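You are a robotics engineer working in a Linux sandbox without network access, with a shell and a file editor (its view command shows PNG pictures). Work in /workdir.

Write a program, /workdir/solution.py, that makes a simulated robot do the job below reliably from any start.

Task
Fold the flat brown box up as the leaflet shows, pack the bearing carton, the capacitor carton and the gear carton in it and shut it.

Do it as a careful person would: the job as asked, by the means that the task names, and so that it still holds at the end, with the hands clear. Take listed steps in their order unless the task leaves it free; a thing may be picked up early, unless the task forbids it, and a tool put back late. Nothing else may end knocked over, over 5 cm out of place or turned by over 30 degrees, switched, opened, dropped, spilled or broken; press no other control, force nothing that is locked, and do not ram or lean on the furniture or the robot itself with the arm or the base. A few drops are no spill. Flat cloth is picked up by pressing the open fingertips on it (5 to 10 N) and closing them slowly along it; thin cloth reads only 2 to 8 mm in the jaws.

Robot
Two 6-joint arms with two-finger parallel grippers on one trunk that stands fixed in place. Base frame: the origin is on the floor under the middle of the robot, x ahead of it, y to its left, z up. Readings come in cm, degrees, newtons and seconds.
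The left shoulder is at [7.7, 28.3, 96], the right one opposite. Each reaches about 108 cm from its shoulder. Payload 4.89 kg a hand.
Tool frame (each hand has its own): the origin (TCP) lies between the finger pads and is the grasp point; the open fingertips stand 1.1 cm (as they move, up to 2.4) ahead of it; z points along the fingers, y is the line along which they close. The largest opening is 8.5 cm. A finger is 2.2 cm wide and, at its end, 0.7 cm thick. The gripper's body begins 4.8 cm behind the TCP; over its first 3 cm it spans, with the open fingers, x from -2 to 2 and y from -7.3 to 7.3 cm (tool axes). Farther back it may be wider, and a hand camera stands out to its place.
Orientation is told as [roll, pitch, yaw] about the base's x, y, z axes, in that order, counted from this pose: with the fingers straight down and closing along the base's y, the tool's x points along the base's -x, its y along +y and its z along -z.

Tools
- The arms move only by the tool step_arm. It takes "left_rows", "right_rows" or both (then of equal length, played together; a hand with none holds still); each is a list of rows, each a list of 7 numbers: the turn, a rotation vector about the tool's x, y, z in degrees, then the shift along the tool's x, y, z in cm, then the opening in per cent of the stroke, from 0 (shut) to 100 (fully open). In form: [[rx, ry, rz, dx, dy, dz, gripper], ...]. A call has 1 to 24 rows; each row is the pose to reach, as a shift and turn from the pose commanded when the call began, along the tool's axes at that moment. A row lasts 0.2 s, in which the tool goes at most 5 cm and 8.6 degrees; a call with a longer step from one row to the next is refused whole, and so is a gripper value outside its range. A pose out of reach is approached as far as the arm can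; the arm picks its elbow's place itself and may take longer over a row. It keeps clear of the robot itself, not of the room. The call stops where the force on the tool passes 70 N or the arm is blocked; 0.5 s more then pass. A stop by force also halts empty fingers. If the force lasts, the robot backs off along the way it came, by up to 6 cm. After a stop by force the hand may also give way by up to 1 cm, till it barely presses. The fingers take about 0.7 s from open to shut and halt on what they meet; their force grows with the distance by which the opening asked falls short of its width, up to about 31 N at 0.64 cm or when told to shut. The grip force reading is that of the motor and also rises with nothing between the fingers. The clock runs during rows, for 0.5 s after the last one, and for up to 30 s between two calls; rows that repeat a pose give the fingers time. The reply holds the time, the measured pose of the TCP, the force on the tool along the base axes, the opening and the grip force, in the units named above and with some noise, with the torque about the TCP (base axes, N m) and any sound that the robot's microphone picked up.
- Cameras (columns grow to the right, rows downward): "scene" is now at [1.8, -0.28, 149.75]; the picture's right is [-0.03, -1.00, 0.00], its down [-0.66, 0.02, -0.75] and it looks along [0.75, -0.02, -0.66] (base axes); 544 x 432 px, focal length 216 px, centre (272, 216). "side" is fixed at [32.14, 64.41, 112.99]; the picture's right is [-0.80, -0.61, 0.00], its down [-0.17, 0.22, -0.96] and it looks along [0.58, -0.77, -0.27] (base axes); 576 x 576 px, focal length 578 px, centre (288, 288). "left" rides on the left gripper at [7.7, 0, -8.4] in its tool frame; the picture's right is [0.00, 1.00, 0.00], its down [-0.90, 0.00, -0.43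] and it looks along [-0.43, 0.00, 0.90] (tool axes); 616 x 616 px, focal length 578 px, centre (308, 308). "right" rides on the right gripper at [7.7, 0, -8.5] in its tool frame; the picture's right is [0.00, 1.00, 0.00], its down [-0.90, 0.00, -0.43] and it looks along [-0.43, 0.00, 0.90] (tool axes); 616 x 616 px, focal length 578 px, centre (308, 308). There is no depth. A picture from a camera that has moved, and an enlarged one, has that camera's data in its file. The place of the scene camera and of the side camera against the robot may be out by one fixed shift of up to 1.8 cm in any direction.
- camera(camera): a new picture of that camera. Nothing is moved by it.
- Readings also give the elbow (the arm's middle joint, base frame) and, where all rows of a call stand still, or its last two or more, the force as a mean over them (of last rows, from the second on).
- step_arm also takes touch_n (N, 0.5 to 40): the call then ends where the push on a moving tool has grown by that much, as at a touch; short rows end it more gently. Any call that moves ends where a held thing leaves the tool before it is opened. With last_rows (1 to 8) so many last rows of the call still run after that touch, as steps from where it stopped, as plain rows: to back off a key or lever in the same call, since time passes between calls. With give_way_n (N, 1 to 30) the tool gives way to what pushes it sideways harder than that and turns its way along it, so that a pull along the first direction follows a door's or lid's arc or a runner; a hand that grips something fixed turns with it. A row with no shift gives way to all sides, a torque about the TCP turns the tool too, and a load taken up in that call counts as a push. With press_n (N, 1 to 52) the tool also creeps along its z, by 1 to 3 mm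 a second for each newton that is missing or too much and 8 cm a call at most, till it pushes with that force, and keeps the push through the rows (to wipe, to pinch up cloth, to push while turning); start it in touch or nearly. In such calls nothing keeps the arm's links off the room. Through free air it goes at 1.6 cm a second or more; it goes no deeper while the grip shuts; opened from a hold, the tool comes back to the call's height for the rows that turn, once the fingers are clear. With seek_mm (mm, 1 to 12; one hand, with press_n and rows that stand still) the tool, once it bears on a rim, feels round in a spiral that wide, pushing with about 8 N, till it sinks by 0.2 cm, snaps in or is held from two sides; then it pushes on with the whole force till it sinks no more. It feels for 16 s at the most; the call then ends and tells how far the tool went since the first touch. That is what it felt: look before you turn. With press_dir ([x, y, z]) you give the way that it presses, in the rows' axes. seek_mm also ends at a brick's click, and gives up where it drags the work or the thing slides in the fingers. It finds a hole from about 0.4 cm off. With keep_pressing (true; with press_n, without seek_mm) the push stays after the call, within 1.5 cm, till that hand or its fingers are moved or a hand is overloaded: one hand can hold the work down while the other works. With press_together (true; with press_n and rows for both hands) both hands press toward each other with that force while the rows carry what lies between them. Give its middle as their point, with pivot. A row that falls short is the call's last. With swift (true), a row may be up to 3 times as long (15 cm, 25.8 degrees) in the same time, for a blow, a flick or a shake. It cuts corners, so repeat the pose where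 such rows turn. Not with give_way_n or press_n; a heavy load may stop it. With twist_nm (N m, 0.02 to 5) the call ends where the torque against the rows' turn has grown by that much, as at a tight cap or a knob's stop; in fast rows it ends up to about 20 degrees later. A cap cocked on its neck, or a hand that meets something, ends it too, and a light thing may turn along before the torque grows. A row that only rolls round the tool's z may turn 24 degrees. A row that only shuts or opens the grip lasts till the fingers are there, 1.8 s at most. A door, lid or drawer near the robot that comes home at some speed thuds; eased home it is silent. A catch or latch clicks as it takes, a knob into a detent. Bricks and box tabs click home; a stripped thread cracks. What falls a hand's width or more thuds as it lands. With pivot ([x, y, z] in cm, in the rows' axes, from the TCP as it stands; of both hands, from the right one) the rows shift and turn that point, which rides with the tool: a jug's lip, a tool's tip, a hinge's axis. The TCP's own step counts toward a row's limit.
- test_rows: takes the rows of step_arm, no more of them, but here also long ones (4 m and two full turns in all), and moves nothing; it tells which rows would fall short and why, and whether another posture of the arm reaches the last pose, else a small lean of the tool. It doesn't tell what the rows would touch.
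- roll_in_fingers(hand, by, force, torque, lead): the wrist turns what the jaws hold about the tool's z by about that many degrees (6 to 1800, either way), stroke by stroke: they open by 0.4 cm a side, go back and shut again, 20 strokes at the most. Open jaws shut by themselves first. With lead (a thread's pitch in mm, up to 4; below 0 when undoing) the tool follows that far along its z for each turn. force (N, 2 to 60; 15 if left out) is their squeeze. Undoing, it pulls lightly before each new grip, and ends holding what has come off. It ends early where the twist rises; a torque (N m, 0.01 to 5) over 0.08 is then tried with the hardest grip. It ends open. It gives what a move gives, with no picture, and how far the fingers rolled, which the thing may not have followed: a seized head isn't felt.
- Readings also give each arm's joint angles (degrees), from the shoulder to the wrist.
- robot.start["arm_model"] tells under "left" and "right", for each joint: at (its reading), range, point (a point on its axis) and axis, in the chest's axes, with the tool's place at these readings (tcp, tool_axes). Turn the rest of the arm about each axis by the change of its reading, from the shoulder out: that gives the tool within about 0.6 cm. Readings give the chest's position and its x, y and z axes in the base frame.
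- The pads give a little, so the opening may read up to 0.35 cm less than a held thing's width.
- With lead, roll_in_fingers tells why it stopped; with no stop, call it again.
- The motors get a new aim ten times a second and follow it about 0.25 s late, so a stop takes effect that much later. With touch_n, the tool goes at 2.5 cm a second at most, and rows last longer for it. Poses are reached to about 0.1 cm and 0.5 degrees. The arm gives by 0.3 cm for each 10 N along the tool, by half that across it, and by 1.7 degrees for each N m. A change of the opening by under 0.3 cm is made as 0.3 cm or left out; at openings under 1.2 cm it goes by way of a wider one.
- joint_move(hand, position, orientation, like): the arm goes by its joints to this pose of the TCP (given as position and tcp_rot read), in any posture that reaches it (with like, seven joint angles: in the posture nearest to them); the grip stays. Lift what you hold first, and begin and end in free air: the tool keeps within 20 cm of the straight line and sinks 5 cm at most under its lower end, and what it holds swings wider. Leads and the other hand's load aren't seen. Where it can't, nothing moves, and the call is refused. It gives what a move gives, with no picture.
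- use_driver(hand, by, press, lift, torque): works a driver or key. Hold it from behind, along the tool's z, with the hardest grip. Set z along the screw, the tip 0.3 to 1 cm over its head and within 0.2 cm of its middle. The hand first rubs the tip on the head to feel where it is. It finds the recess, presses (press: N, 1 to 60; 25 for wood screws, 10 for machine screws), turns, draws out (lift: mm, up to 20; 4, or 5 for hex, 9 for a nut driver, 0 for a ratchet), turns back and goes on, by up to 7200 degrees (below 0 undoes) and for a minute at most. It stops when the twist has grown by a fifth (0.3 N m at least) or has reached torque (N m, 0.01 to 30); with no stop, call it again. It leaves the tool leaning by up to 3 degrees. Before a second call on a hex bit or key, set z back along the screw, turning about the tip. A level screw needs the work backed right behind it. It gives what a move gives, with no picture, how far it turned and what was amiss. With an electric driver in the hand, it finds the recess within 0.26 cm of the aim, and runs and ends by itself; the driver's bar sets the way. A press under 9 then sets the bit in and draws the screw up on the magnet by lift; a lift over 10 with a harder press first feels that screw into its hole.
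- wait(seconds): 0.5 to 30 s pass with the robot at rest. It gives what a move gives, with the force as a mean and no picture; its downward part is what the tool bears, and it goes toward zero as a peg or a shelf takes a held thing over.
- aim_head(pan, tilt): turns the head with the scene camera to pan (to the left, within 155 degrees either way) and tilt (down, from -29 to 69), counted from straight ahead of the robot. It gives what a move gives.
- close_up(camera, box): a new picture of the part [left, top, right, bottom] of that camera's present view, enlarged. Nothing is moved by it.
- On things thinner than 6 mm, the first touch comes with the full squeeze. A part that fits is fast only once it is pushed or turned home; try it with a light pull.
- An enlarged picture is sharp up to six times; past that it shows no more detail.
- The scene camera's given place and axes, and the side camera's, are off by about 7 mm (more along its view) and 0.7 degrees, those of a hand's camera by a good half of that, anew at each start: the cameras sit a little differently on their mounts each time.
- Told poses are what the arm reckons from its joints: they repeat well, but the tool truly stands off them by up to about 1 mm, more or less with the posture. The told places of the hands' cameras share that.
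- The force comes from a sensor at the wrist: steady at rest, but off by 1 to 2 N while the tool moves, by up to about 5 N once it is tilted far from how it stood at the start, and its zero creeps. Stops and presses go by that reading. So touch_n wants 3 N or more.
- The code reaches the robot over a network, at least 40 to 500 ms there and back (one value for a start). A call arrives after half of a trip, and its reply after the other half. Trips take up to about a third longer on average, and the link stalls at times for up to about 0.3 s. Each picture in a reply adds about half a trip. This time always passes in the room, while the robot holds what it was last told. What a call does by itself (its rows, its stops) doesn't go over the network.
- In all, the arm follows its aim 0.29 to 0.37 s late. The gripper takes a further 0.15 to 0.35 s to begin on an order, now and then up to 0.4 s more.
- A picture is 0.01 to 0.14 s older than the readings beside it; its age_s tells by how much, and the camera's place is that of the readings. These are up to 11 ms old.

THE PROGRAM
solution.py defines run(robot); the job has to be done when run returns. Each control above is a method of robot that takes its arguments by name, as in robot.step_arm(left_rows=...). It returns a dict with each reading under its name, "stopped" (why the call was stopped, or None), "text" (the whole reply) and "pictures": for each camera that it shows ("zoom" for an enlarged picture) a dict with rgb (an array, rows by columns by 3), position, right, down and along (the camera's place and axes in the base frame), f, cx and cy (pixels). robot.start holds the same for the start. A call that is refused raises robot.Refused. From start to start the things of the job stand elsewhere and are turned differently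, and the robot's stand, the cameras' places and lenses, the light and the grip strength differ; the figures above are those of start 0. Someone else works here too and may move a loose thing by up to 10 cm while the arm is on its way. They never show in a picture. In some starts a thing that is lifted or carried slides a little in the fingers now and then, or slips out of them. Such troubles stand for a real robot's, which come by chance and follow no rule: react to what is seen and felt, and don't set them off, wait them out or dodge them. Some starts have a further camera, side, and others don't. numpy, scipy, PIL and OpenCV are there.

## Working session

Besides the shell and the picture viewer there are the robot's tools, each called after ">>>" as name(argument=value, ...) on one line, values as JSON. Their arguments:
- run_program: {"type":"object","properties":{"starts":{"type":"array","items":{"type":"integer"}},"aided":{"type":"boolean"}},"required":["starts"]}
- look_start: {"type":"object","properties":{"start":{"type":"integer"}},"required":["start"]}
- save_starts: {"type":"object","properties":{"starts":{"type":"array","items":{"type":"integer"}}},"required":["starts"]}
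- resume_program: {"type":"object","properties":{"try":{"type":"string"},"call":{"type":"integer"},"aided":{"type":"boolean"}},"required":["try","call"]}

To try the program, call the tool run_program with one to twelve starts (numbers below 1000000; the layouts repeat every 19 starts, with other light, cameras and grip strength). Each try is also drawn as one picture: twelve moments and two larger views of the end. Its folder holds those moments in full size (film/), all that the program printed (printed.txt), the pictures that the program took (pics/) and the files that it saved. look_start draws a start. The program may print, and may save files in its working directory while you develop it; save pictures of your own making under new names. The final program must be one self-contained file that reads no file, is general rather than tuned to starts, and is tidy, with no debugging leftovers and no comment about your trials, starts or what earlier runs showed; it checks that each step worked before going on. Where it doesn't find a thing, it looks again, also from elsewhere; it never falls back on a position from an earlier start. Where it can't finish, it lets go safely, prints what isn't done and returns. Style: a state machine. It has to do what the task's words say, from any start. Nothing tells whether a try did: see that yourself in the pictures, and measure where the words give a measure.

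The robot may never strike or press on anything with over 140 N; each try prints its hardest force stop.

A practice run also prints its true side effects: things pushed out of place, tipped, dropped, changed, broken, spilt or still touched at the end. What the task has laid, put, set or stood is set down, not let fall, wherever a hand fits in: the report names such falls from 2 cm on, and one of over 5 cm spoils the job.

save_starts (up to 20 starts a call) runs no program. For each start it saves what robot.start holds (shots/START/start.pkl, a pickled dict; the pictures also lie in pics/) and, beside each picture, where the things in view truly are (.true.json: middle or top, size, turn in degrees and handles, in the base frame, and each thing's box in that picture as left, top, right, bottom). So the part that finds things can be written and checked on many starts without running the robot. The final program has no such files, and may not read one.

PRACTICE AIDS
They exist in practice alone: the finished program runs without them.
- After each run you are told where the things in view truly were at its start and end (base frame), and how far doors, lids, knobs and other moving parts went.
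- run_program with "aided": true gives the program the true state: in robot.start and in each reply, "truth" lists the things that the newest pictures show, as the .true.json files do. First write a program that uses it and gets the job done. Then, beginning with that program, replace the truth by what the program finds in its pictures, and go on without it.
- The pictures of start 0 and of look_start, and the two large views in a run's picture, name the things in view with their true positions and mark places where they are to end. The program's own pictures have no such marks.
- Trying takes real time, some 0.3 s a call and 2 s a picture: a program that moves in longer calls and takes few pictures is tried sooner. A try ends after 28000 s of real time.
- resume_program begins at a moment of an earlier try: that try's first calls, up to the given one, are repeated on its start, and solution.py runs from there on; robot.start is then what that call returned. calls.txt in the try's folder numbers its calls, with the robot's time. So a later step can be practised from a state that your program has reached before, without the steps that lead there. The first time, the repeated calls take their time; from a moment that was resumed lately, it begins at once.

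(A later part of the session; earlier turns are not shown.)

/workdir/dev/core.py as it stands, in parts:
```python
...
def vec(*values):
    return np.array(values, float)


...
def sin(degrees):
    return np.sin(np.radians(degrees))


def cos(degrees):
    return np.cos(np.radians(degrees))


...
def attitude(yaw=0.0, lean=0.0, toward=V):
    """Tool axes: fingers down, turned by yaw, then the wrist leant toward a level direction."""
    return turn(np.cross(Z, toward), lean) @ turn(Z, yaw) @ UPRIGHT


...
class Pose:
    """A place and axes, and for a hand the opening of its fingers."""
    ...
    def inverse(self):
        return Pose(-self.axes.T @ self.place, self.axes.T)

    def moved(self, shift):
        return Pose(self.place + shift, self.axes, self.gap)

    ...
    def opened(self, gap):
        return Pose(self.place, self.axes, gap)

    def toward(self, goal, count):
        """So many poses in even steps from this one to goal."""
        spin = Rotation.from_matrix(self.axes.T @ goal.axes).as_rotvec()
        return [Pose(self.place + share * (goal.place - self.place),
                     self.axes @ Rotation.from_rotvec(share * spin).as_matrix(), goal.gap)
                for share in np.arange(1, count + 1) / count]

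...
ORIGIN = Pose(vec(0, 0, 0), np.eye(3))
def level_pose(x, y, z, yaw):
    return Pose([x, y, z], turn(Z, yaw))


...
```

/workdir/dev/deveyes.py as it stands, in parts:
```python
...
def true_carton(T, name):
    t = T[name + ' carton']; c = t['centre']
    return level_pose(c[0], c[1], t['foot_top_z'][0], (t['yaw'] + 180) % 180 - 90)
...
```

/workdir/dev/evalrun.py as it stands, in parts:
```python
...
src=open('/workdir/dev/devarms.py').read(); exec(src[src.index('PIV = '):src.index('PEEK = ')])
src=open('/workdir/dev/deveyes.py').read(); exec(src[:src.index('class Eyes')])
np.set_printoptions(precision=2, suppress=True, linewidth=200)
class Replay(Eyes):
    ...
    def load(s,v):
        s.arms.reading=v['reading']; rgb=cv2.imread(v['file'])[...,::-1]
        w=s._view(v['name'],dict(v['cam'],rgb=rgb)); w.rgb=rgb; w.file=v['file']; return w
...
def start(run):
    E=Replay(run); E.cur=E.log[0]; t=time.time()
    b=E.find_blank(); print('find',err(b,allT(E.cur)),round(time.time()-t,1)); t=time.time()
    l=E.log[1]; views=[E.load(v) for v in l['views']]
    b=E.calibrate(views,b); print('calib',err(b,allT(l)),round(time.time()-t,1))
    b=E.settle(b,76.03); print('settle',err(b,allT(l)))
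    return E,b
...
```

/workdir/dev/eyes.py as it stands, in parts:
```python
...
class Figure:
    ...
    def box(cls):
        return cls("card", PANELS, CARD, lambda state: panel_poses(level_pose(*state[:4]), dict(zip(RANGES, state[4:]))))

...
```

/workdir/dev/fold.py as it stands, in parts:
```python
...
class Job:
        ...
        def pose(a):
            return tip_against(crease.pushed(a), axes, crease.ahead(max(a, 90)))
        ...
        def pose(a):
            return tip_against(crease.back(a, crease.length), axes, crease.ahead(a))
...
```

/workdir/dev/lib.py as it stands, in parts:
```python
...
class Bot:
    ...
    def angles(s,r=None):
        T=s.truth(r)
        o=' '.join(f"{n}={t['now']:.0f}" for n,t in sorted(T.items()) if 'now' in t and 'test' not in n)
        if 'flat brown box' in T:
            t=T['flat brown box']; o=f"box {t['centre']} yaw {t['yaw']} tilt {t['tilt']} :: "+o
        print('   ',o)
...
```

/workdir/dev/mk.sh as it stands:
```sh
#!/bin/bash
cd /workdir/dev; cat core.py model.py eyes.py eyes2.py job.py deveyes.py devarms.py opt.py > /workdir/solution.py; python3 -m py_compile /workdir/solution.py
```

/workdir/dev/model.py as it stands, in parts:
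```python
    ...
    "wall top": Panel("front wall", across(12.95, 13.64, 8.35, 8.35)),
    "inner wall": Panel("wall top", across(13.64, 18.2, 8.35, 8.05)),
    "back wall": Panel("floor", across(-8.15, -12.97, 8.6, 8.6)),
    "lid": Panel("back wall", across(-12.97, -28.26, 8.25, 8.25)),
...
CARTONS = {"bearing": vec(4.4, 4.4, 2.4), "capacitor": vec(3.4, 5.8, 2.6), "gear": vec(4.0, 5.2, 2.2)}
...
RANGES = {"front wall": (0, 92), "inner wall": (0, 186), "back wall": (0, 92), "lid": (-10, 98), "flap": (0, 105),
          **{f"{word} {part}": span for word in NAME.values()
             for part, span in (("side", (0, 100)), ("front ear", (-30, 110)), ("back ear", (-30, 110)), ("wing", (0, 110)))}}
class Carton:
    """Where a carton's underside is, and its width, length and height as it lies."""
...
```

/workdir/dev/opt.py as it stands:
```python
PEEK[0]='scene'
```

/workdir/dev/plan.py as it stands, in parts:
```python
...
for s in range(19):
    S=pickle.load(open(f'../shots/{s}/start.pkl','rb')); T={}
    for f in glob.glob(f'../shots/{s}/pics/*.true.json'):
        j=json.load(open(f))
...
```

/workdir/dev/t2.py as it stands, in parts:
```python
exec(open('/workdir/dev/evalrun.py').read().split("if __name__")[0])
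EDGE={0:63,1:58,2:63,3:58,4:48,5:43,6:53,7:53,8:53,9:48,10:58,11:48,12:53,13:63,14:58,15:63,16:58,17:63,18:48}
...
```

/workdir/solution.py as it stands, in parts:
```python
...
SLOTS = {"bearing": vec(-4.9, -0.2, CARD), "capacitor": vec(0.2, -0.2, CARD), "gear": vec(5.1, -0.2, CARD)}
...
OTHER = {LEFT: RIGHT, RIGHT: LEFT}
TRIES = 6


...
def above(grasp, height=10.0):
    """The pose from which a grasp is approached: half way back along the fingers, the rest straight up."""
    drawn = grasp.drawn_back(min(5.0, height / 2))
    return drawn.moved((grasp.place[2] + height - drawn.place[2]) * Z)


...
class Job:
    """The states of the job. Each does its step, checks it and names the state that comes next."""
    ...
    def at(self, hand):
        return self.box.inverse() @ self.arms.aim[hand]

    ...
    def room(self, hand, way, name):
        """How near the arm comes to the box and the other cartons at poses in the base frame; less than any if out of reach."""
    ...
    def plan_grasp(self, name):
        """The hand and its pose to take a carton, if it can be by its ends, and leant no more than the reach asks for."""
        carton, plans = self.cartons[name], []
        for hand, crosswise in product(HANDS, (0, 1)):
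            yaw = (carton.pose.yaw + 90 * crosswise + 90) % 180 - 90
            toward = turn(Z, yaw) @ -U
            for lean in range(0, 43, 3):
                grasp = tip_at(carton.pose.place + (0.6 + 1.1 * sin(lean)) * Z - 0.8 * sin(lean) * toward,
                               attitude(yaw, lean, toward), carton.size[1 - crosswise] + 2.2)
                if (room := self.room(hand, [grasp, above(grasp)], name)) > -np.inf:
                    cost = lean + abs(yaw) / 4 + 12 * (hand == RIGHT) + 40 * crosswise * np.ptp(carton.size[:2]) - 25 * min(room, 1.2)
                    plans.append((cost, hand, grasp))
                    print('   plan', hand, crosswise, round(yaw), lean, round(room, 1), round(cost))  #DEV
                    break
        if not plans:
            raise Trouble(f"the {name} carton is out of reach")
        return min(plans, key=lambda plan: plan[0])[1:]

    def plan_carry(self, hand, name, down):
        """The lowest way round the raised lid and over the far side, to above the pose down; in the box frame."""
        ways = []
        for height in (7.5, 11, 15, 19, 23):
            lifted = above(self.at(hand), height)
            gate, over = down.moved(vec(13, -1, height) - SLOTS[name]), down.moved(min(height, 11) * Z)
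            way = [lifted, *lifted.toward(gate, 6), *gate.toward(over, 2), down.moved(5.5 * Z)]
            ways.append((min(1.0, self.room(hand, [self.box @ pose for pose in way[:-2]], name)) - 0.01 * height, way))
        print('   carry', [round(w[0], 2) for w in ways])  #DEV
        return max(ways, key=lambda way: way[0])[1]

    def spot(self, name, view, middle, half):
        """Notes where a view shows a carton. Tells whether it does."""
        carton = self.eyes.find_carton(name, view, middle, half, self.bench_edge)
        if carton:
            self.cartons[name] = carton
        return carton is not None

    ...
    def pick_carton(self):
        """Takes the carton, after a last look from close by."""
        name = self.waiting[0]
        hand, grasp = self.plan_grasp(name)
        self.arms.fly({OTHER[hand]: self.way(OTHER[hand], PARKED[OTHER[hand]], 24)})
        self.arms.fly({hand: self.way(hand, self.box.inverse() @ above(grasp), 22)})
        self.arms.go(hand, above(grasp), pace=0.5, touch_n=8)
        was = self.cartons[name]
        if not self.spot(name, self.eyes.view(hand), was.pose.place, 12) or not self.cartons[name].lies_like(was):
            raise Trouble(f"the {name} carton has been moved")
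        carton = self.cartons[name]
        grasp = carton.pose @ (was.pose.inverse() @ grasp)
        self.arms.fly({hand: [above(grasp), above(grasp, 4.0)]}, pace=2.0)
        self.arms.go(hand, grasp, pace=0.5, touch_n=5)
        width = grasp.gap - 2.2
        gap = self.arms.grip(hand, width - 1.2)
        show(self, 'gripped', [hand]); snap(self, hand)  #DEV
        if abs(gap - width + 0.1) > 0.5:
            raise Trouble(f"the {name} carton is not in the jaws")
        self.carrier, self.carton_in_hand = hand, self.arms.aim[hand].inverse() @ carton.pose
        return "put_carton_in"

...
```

```bash
cd /workdir/dev; cat > t4.py <<'E'
import pickle,json,glob,time,io,contextlib,sys
exec(''.join(open('/workdir/dev/'+f).read() for f in ('core.py','model.py','eyes.py','eyes2.py','job.py')))
src=open('/workdir/dev/deveyes.py').read(); exec(src[:src.index('SH = ')])
np.set_printoptions(precision=1, suppress=True, linewidth=200)
edges={0:63,1:58,2:63,3:58,4:48,5:43,6:53,7:53,8:53,9:48,10:58,11:48,12:53,13:63,14:58,15:63,16:58,17:63,18:48}
rng=np.random.default_rng(1); J=float(sys.argv[1])
for s in range(19):
    class R: pass
    r=R(); r.start=pickle.load(open(f'../shots/{s}/start.pkl','rb')); T={}
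    for f in glob.glob(f'../shots/{s}/pics/*.true.json'):
        for t in json.load(open(f))['things']: T[t['name']]=t
    j=Job(r); j.box=level_pose(min(edges[s]+11,72.3),15.5,76,0)
    j.angles={n:90 for n in RANGES}; j.angles.update({'back wall':48,'lid':2,'flap':57,'inner wall':180})
    for n in CARTONS:
        p=true_carton(T,n); a=rng.uniform(0,360)
        j.cartons[n]=Carton(p.moved(J*vec(-abs(cos(a)),sin(a),0)),CARTONS[n])
    o=f'{s:2d} '; t=time.time()
    for n in CARTONS:
        out=io.StringIO()
        with contextlib.redirect_stdout(out):
            try: hand,g=j.plan_grasp(n)
            except Trouble as e: o+='| TROUBLE '; continue
            j.arms.aim[hand]=g; held=j.at(hand); cih=g.inverse()@j.cartons[n].pose
            lean=np.degrees(np.arccos(min(1,-held.axes[2,2]))); axes=attitude(0,min(22,lean),-U)
            down=Pose(SLOTS[n]-axes@cih.place,axes,held.gap)
            way=j.plan_carry(hand,n,down)
        o+=f"| {j.cartons[n].pose.place[:2]} {hand[0]} g{g.gap-2.2:.1f} l{lean:2.0f} r{j.room(hand,[g,above(g)],n):4.1f} h{way[0].place[2]-held.place[2]:4.1f} r{j.room(hand,[j.box@p for p in way[:-2]],n):4.1f} d{j.room(hand,[j.box@down.opened(down.gap-1.2)],n):4.1f}"
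        j.cartons[n]=Carton(j.box@ORIGIN.moved(SLOTS[n]),CARTONS[n])
    print(o,round(time.time()-t,1))
E
python3 t4.py 0; echo; python3 t4.py 9
```

```text
 0 | [100.8  11. ] l g4.4 l21 r 1.2 h 7.5 r 4.4 d 0.5| [99.9  1.7] l g5.8 l30 r 1.4 h 7.5 r 2.7 d 1.0| [97.9 -7.9] r g5.2 l18 r 2.2 h 7.5 r-inf d 0.3 3.3
 1 | [95.7 12.7] l g4.4 l 9 r 4.1 h 7.5 r 4.3 d 1.2| [95.7 -0.4] l g5.8 l21 r 0.3 h 7.5 r 2.7 d 1.0| [93.1 -9.1] r g5.2 l 6 r 6.0 h 7.5 r-inf d 1.3 2.6
 2 | [100.7  17.7] l g4.4 l18 r 3.0 h 7.5 r 4.4 d 0.7| [97.7  6. ] l g5.8 l18 r 0.8 h 7.5 r 2.7 d 1.0| [98.4 -3.6] l g5.2 l30 r 2.1 h 7.5 r 2.7 d 1.3 2.8
 3 | [95.7  5.2] l g4.4 l12 r 0.5 h 7.5 r 4.3 d 1.0| [95.2 -3.1] l g5.8 l24 r 0.2 h11.0 r 1.6 d 1.0| [ 92.6 -11.7] r g5.2 l 3 r 7.8 h 7.5 r-inf d 1.3 2.7
 4 | [85.7 20.1] l g4.4 l 0 r 1.7 h 7.5 r 4.2 d 1.7| [83.1 11.3] l g5.8 l 0 r 1.2 h 7.5 r 2.5 d 1.0| [85.1  1.7] l g5.2 l 0 r 7.5 h 7.5 r 2.1 d 1.3 1.5
 5 | [80.6  4.3] l g4.4 l 0 r 2.8 h 7.5 r 4.2 d 1.7| [80.4 -6.8] l g5.8 l 0 r 0.2 h 7.5 r 2.5 d 1.0| [ 80.2 -15.3] l g5.2 l 9 r 3.9 h11.0 r 3.2 d 1.3 0.7
 6 | [90.  12.3] l g4.4 l 0 r 3.9 h 7.5 r 4.2 d 1.7| [89.6  4.7] l g5.8 l 3 r 4.3 h 7.5 r 2.5 d 1.0| [90.4 -9. ] r g5.2 l 3 r 7.5 h 7.5 r 2.2 d 1.3 1.8
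 7 | [90.3 13.3] l g4.4 l 0 r 1.4 h 7.5 r 4.2 d 1.7| [90.5  3.5] l g5.8 l 6 r 2.6 h 7.5 r 2.6 d 1.0| [87.4 -6.7] r g5.2 l 0 r 5.5 h 7.5 r 2.1 d 1.3 1.7
 8 | [90.3  7.8] l g4.4 l 3 r 0.5 h 7.5 r 4.2 d 1.6| [90.4 -0.9] l g5.8 l 9 r 1.0 h 7.5 r 2.6 d 1.0| [ 87.8 -10.2] r g5.2 l 0 r 6.7 h 7.5 r 2.1 d 1.3 1.6
 9 | [84.9 21.7] l g4.4 l 0 r 1.6 h 7.5 r 4.2 d 1.7| [85.2 11.7] l g5.8 l 0 r 1.7 h 7.5 r 2.5 d 1.0| [82.2  1.4] l g5.2 l 0 r 6.2 h 7.5 r 2.1 d 1.3 1.3
10 | [94.3  5.6] l g4.4 l12 r 2.3 h 7.5 r 4.3 d 1.0| [95.1 -5. ] r g5.8 l12 r 2.0 h 7.5 r 1.3 d 1.0| [ 95.2 -17.7] r g5.2 l 6 r12.3 h 7.5 r-inf d 1.3 2.7
11 | [85.9 11.2] l g4.4 l 0 r 1.7 h 7.5 r 4.2 d 1.7| [85.6  1.7] l g5.8 l 0 r-0.0 h 7.5 r 2.5 d 1.0| [85.6 -6.7] l g5.2 l 9 r 3.2 h 7.5 r 2.2 d 1.3 1.1
12 | [89.5 13.8] l g4.4 l 0 r 1.4 h 7.5 r 4.2 d 1.7| [89.   4.5] l g5.8 l 3 r 1.2 h 7.5 r 2.5 d 1.0| [88. -5.] l g5.2 l 9 r 2.9 h 7.5 r 2.1 d 1.3 1.7
13 | [99.4  7.5] l g4.4 l21 r 4.3 h 7.5 r 4.4 d 0.5| [98.3 -4.8] r g5.8 l21 r 0.3 h11.0 r 1.3 d 0.6| [100.5 -16.6] r g5.2 l18 r 8.4 h 7.5 r-inf d 0.3 3.4
14 | [94.8 11.5] l g4.4 l12 r 3.2 h 7.5 r 4.3 d 1.0| [95.2  4.2] l g5.8 l15 r 4.1 h 7.5 r 2.6 d 1.0| [92.3 -8.9] r g5.2 l 6 r 4.7 h 7.5 r-inf d 1.3 2.5
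15 | [97.2 15.8] l g4.4 l12 r 2.2 h 7.5 r 4.3 d 1.0| [97.7  5. ] l g5.8 l18 r 3.9 h 7.5 r 2.7 d 1.0| [97.  -8.2] r g5.2 l15 r 2.0 h 7.5 r-inf d 0.9 3.1
16 | [94.5 17. ] l g4.4 l 3 r-0.6 h 7.5 r 4.2 d 1.6| [92.7  9.7] l g5.8 l 6 r 5.9 h 7.5 r 2.6 d 1.0| [95.  -7.2] r g5.2 l12 r 3.4 h 7.5 r 0.9 d 1.3 2.7
17 | [100.4  15. ] l g4.4 l18 r 0.5 h 7.5 r 4.4 d 0.7| [97.8  7.3] l g5.8 l18 r 4.2 h 7.5 r 2.7 d 1.0| [100.7  -3.8] r g5.2 l27 r 0.9 h11.0 r 1.0 d-0.3 2.7
18 | [84.8  6.1] l g4.4 l 0 r 4.5 h 7.5 r 4.2 d 1.7| [86.  -7.2] l g5.8 l 9 r-0.6 h 7.5 r 2.2 d 1.0| [ 85.3 -15. ] r g5.2 l 0 r11.8 h 7.5 r 2.1 d 1.3 0.9

 0 | [91.8 10.3] l g4.4 l 3 r 2.6 h 7.5 r 4.2 d 1.6| [91.3 -1.1] l g5.8 l12 r-0.3 h11.0 r 3.0 d 1.0| [92.3 -0.8] r g5.2 l12 r-0.5 h 7.5 r-inf d 1.3 2.1
 1 | [87.2  9.8] l g4.4 l 0 r 0.5 h 7.5 r 4.2 d 1.7| [92.3  7.9] l g5.8 l 6 r 5.1 h 7.5 r 2.6 d 1.0| [85.1 -4.9] r g5.2 l 0 r 1.5 h 7.5 r-inf d 1.3 1.4
 2 | [96.5  9.8] l g4.4 l12 r 2.4 h 7.5 r 4.3 d 1.0| [90.1 10.9] l g5.8 l 0 r 4.3 h 7.5 r 2.5 d 1.0| [89.8 -6.4] r g5.2 l 3 r-0.4 h 7.5 r-inf d 1.3 2.0
 3 | [86.8  6.8] l g4.4 l 0 r 3.4 h 7.5 r 4.2 d 1.7| [ 95.  -12.1] r g5.8 l 9 r 5.8 h 7.5 r-inf d 1.0| [ 83.9 -13.8] r g5.2 l 0 r 4.9 h 7.5 r-inf d 1.3 1.5
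 4 | [81.4 28. ] l g4.4 l 0 r 7.4 h 7.5 r 4.2 d 1.7| [80.9  2.6] l g5.8 l 0 r-0.4 h 7.5 r 2.5 d 1.0| [82.1 10.2] l g5.2 l 0 r 7.0 h 7.5 r 2.1 d 1.3 1.4
 5 | [72.   6.9] l g4.4 l 0 r 2.8 h 7.5 r 3.8 d 1.7| [74.4 -0.1] l g5.8 l 0 r 1.5 h 7.5 r 2.5 d 1.0| [ 72.8 -10.2] l g5.2 l 0 r 2.8 h11.0 r 2.7 d 1.3 0.6
 6 | [87.4 20.9] l g4.4 l 0 r 2.9 h 7.5 r 4.2 d 1.7| [88.9 13.7] l g5.8 l 0 r 8.1 h 7.5 r 2.5 d 1.0| [ 90.4 -18. ] r g5.2 l 0 r13.7 h 7.5 r 2.1 d 1.3 2.2
 7 | [88.6 22.1] l g4.4 l 0 r 8.2 h 7.5 r 4.2 d 1.7| [81.5  4.3] l g5.8 l 0 r-0.3 h 7.5 r 2.0 d 1.0| [78.5 -7.8] l g5.2 l 0 r 0.9 h11.0 r 1.1 d 1.3 1.3
 8 | [81.6  5.7] l g4.4 l 0 r 2.2 h 7.5 r 3.1 d 1.7| [89.  -9.8] r g5.8 l 0 r 5.1 h 7.5 r 2.5 d 1.0| [ 79.1 -12.5] l g5.2 l 3 r 1.8 h11.0 r 0.8 d 1.3 1.3
 9 | [83.4 30.6] l g4.4 l 0 r 3.3 h 7.5 r 4.2 d 1.7| [80.4 19.3] l g5.8 l 0 r 5.9 h 7.5 r 2.5 d 1.0| [73.4 -0.3] l g5.2 l 0 r-0.9 h 7.5 r 1.3 d 1.3 1.3
10 | [85.3  4.7] l g4.4 l 0 r-0.8 h 7.5 r 4.0 d 1.7| [88.4  1. ] l g5.8 l 6 r 0.1 h11.0 r 3.5 d 1.0| [ 88.8 -24. ] r g5.2 l 0 r15.4 h 7.5 r-inf d 1.3 1.9
11 | [84.4  2.3] l g4.4 l 0 r 1.2 h 7.5 r 4.2 d 1.7| [78.8 -4.2] l g5.8 l 0 r-1.0 h 7.5 r 1.3 d 1.0| [ 77.8 -11.2] l g5.2 l 0 r 2.7 h11.0 r 2.4 d 1.3 0.6
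12 | [80.8 16. ] l g4.4 l 0 r 4.4 h 7.5 r 4.2 d 1.7| [80.1  2.9] l g5.8 l 0 r-1.6 h 7.5 r 2.1 d 1.0| [79.3 -2.7] l g5.2 l 0 r-0.9 h11.0 r 2.3 d 1.3 1.0
13 | [91.1 10.9] l g4.4 l 3 r 4.6 h 7.5 r 4.2 d 1.6| [ 92.6 -11.8] r g5.8 l 3 r 2.8 h 7.5 r-inf d 1.0| [ 95.1 -23.8] r g5.2 l 3 r15.9 h 7.5 r-inf d 1.3 2.7
14 | [87.3  6.5] l g4.4 l 0 r 2.1 h 7.5 r 3.9 d 1.7| [94.6 13.2] l g5.8 l 6 r 7.4 h 7.5 r 2.6 d 1.0| [ 87.5 -16.5] r g5.2 l 0 r 7.4 h 7.5 r-inf d 1.3 2.2
15 | [88.2 15.3] l g4.4 l 0 r 2.4 h 7.5 r 4.2 d 1.7| [88.7  4.4] l g5.8 l 3 r 0.0 h 7.5 r 2.5 d 1.0| [ 96.8 -17.2] r g5.2 l 9 r10.0 h 7.5 r-inf d 1.3 2.4
16 | [89.1 24.2] l g4.4 l 0 r 5.6 h 7.5 r 4.2 d 1.7| [88.9  1.5] l g5.8 l 6 r 0.5 h 7.5 r 2.2 d 1.0| [ 91.3 -15.4] r g5.2 l 0 r10.6 h 7.5 r-inf d 1.3 2.2
17 | [98.3  6.2] l g4.4 l24 r 1.6 h 7.5 r 2.9 d 0.5| [94.6 15.7] l g5.8 l 6 r 5.3 h 7.5 r 2.6 d 1.0| [ 97.8 -12.3] r g5.2 l12 r 8.0 h 7.5 r-inf d 1.3 3.4
18 | [81.6 14.5] l g4.4 l 0 r 6.8 h 7.5 r 4.2 d 1.7| [78.2 -2.8] l g5.8 l 0 r 0.6 h 7.5 r 1.2 d 1.0| [ 79.8 -22.1] r g5.2 l 0 r15.1 h11.0 r 2.1 d 1.3 1.0
```

```bash
cd /workdir/dev; python3 - <<'E'
s=open('job.py').read()
def rep(a,b):
    global s
    assert s.count(a)==1,(a,s.count(a))
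    s=s.replace(a,b)
a=s.index('        ways = []\n        for height in (7.5'); b=s.index('    def spot(')
s=s[:a]+'''        ways = []
        for height, axes in product((7.5, 11, 15, 19, 23), (down.axes, attitude(0, 24, -U))):
            lifted = above(self.at(hand), height)
            gate = Pose(down.place + vec(13, -2, height + 0.5) - SLOTS[name], axes, down.gap)
            way = [lifted, *lifted.toward(gate, 6), *gate.toward(down.moved(height * Z), 2), down.moved(5.5 * Z)]
            ways.append((self.room(hand, [self.box @ pose for pose in way], name), way))
            if ways[-1][0] > 1:
                break
        print('   carry', [round(w[0], 2) for w in ways])  #DEV
        return max(ways, key=lambda way: way[0])[1]

'''+s[b:]
rep('carton.size[1 - crosswise] + 2.2)','carton.size[1 - crosswise] + PLAY)')
rep('width = grasp.gap - 2.2','width = grasp.gap - PLAY')
rep('TRIES = 6\n','PLAY = 1.8  # how much wider than a carton the jaws open\nTRIES = 6\n')
open('job.py','w').write(s)
E
sed -i 's/g.gap-2.2/g.gap-PLAY/; s/way\[:-2\]/way/; s/down.gap-1.2/down.gap-0.8/' t4.py; python3 t4.py 0; ./mk.sh
```

```text
 0 | [100.8  11. ] l g4.4 l21 r 1.4 h 7.5 r 3.2 d 0.5| [99.9  1.7] l g5.8 l30 r 1.6 h 7.5 r 2.8 d 1.0| [97.9 -7.9] r g5.2 l18 r 2.3 h11.0 r 1.6 d 0.4 3.0
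 1 | [95.7 12.7] l g4.4 l 9 r 4.3 h 7.5 r 3.0 d 1.2| [95.7 -0.4] l g5.8 l21 r 0.5 h 7.5 r 2.7 d 1.0| [93.1 -9.1] r g5.2 l 6 r 6.0 h11.0 r 2.1 d 1.3 2.4
 2 | [100.7  17.7] l g4.4 l18 r 3.2 h 7.5 r 3.1 d 0.7| [97.7  6. ] l g5.8 l18 r 1.1 h 7.5 r 2.7 d 1.0| [98.4 -3.6] l g5.2 l30 r 2.2 h 7.5 r 2.5 d 1.3 2.8
 3 | [95.7  5.2] l g4.4 l12 r 0.7 h 7.5 r 3.1 d 1.0| [95.2 -3.1] l g5.8 l24 r 0.4 h11.0 r 1.7 d 1.0| [ 92.6 -11.7] r g5.2 l 3 r 7.9 h11.0 r 2.1 d 1.3 2.4
 4 | [85.7 20.1] l g4.4 l 0 r 1.8 h 7.5 r 2.9 d 1.7| [83.1 11.3] l g5.8 l 0 r 1.4 h 7.5 r 2.6 d 1.0| [85.1  1.7] l g5.2 l 0 r 7.5 h 7.5 r 2.5 d 1.3 0.9
 5 | [80.6  4.3] l g4.4 l 0 r 3.0 h 7.5 r 2.9 d 1.7| [80.4 -6.8] l g5.8 l 0 r 0.4 h 7.5 r 2.6 d 1.0| [ 80.2 -15.3] l g5.2 l 9 r 4.0 h11.0 r 2.6 d 1.3 0.4
 6 | [90.  12.3] l g4.4 l 0 r 3.8 h 7.5 r 2.9 d 1.7| [89.6  4.7] l g5.8 l 3 r 4.6 h 7.5 r 2.6 d 1.0| [90.4 -9. ] r g5.2 l 3 r 7.5 h 7.5 r 2.2 d 1.3 1.4
 7 | [90.3 13.3] l g4.4 l 0 r 1.6 h 7.5 r 2.9 d 1.7| [90.5  3.5] l g5.8 l 6 r 2.8 h 7.5 r 2.6 d 1.0| [87.4 -6.7] r g5.2 l 0 r 5.4 h 7.5 r 2.5 d 1.3 1.1
 8 | [90.3  7.8] l g4.4 l 3 r 0.7 h 7.5 r 2.9 d 1.6| [90.4 -0.9] l g5.8 l 9 r 1.2 h 7.5 r 2.6 d 1.0| [ 87.8 -10.2] r g5.2 l 0 r 6.7 h 7.5 r 2.5 d 1.3 1.3
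 9 | [84.9 21.7] l g4.4 l 0 r 1.8 h 7.5 r 2.9 d 1.7| [85.2 11.7] l g5.8 l 0 r 2.0 h 7.5 r 2.5 d 1.0| [82.2  1.4] l g5.2 l 0 r 6.2 h 7.5 r 2.5 d 1.3 0.8
10 | [94.3  5.6] l g4.4 l12 r 2.5 h 7.5 r 3.1 d 1.0| [95.1 -5. ] r g5.8 l12 r 2.0 h 7.5 r 1.3 d 1.0| [ 95.2 -17.7] r g5.2 l 6 r12.3 h11.0 r 1.3 d 1.3 2.2
11 | [85.9 11.2] l g4.4 l 0 r 1.9 h 7.5 r 2.9 d 1.7| [85.6  1.7] l g5.8 l 0 r 0.2 h 7.5 r 2.6 d 1.0| [85.6 -6.7] l g5.2 l 9 r 3.3 h 7.5 r 2.2 d 1.3 1.0
12 | [89.5 13.8] l g4.4 l 0 r 1.6 h 7.5 r 2.9 d 1.7| [89.   4.5] l g5.8 l 3 r 1.4 h 7.5 r 2.6 d 1.0| [88. -5.] l g5.2 l 9 r 3.0 h 7.5 r 2.0 d 1.3 1.1
13 | [99.4  7.5] l g4.4 l21 r 4.6 h 7.5 r 3.2 d 0.5| [98.3 -4.8] r g5.8 l21 r 0.3 h11.0 r 1.5 d 0.7| [100.5 -16.6] r g5.2 l18 r 8.4 h11.0 r 1.5 d 0.4 3.2
14 | [94.8 11.5] l g4.4 l12 r 3.1 h 7.5 r 3.1 d 1.0| [95.2  4.2] l g5.8 l15 r 4.4 h 7.5 r 2.7 d 1.0| [92.3 -8.9] r g5.2 l 6 r 4.8 h11.0 r 2.6 d 1.3 2.0
15 | [97.2 15.8] l g4.4 l12 r 2.4 h 7.5 r 3.0 d 1.0| [97.7  5. ] l g5.8 l18 r 4.2 h 7.5 r 2.7 d 1.0| [97.  -8.2] r g5.2 l15 r 2.0 h 7.5 r-0.2 d 1.0 3.2
16 | [94.5 17. ] l g4.4 l 3 r-0.3 h 7.5 r 2.9 d 1.6| [92.7  9.7] l g5.8 l 6 r 6.0 h 7.5 r 2.6 d 1.0| [95.  -7.2] r g5.2 l12 r 3.5 h11.0 r 2.6 d 1.3 2.8
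17 | [100.4  15. ] l g4.4 l18 r 0.7 h 7.5 r 3.1 d 0.7| [97.8  7.3] l g5.8 l15 r 4.3 h 7.5 r 2.7 d 1.0| [100.7  -3.8] r g5.2 l27 r 0.9 h11.0 r 1.2 d-0.2 3.0
18 | [84.8  6.1] l g4.4 l 0 r 4.7 h 7.5 r 2.9 d 1.7| [86.  -7.2] l g5.8 l 9 r-0.3 h 7.5 r 2.3 d 1.0| [ 85.3 -15. ] r g5.2 l 0 r11.8 h 7.5 r 2.4 d 1.3 0.8
```

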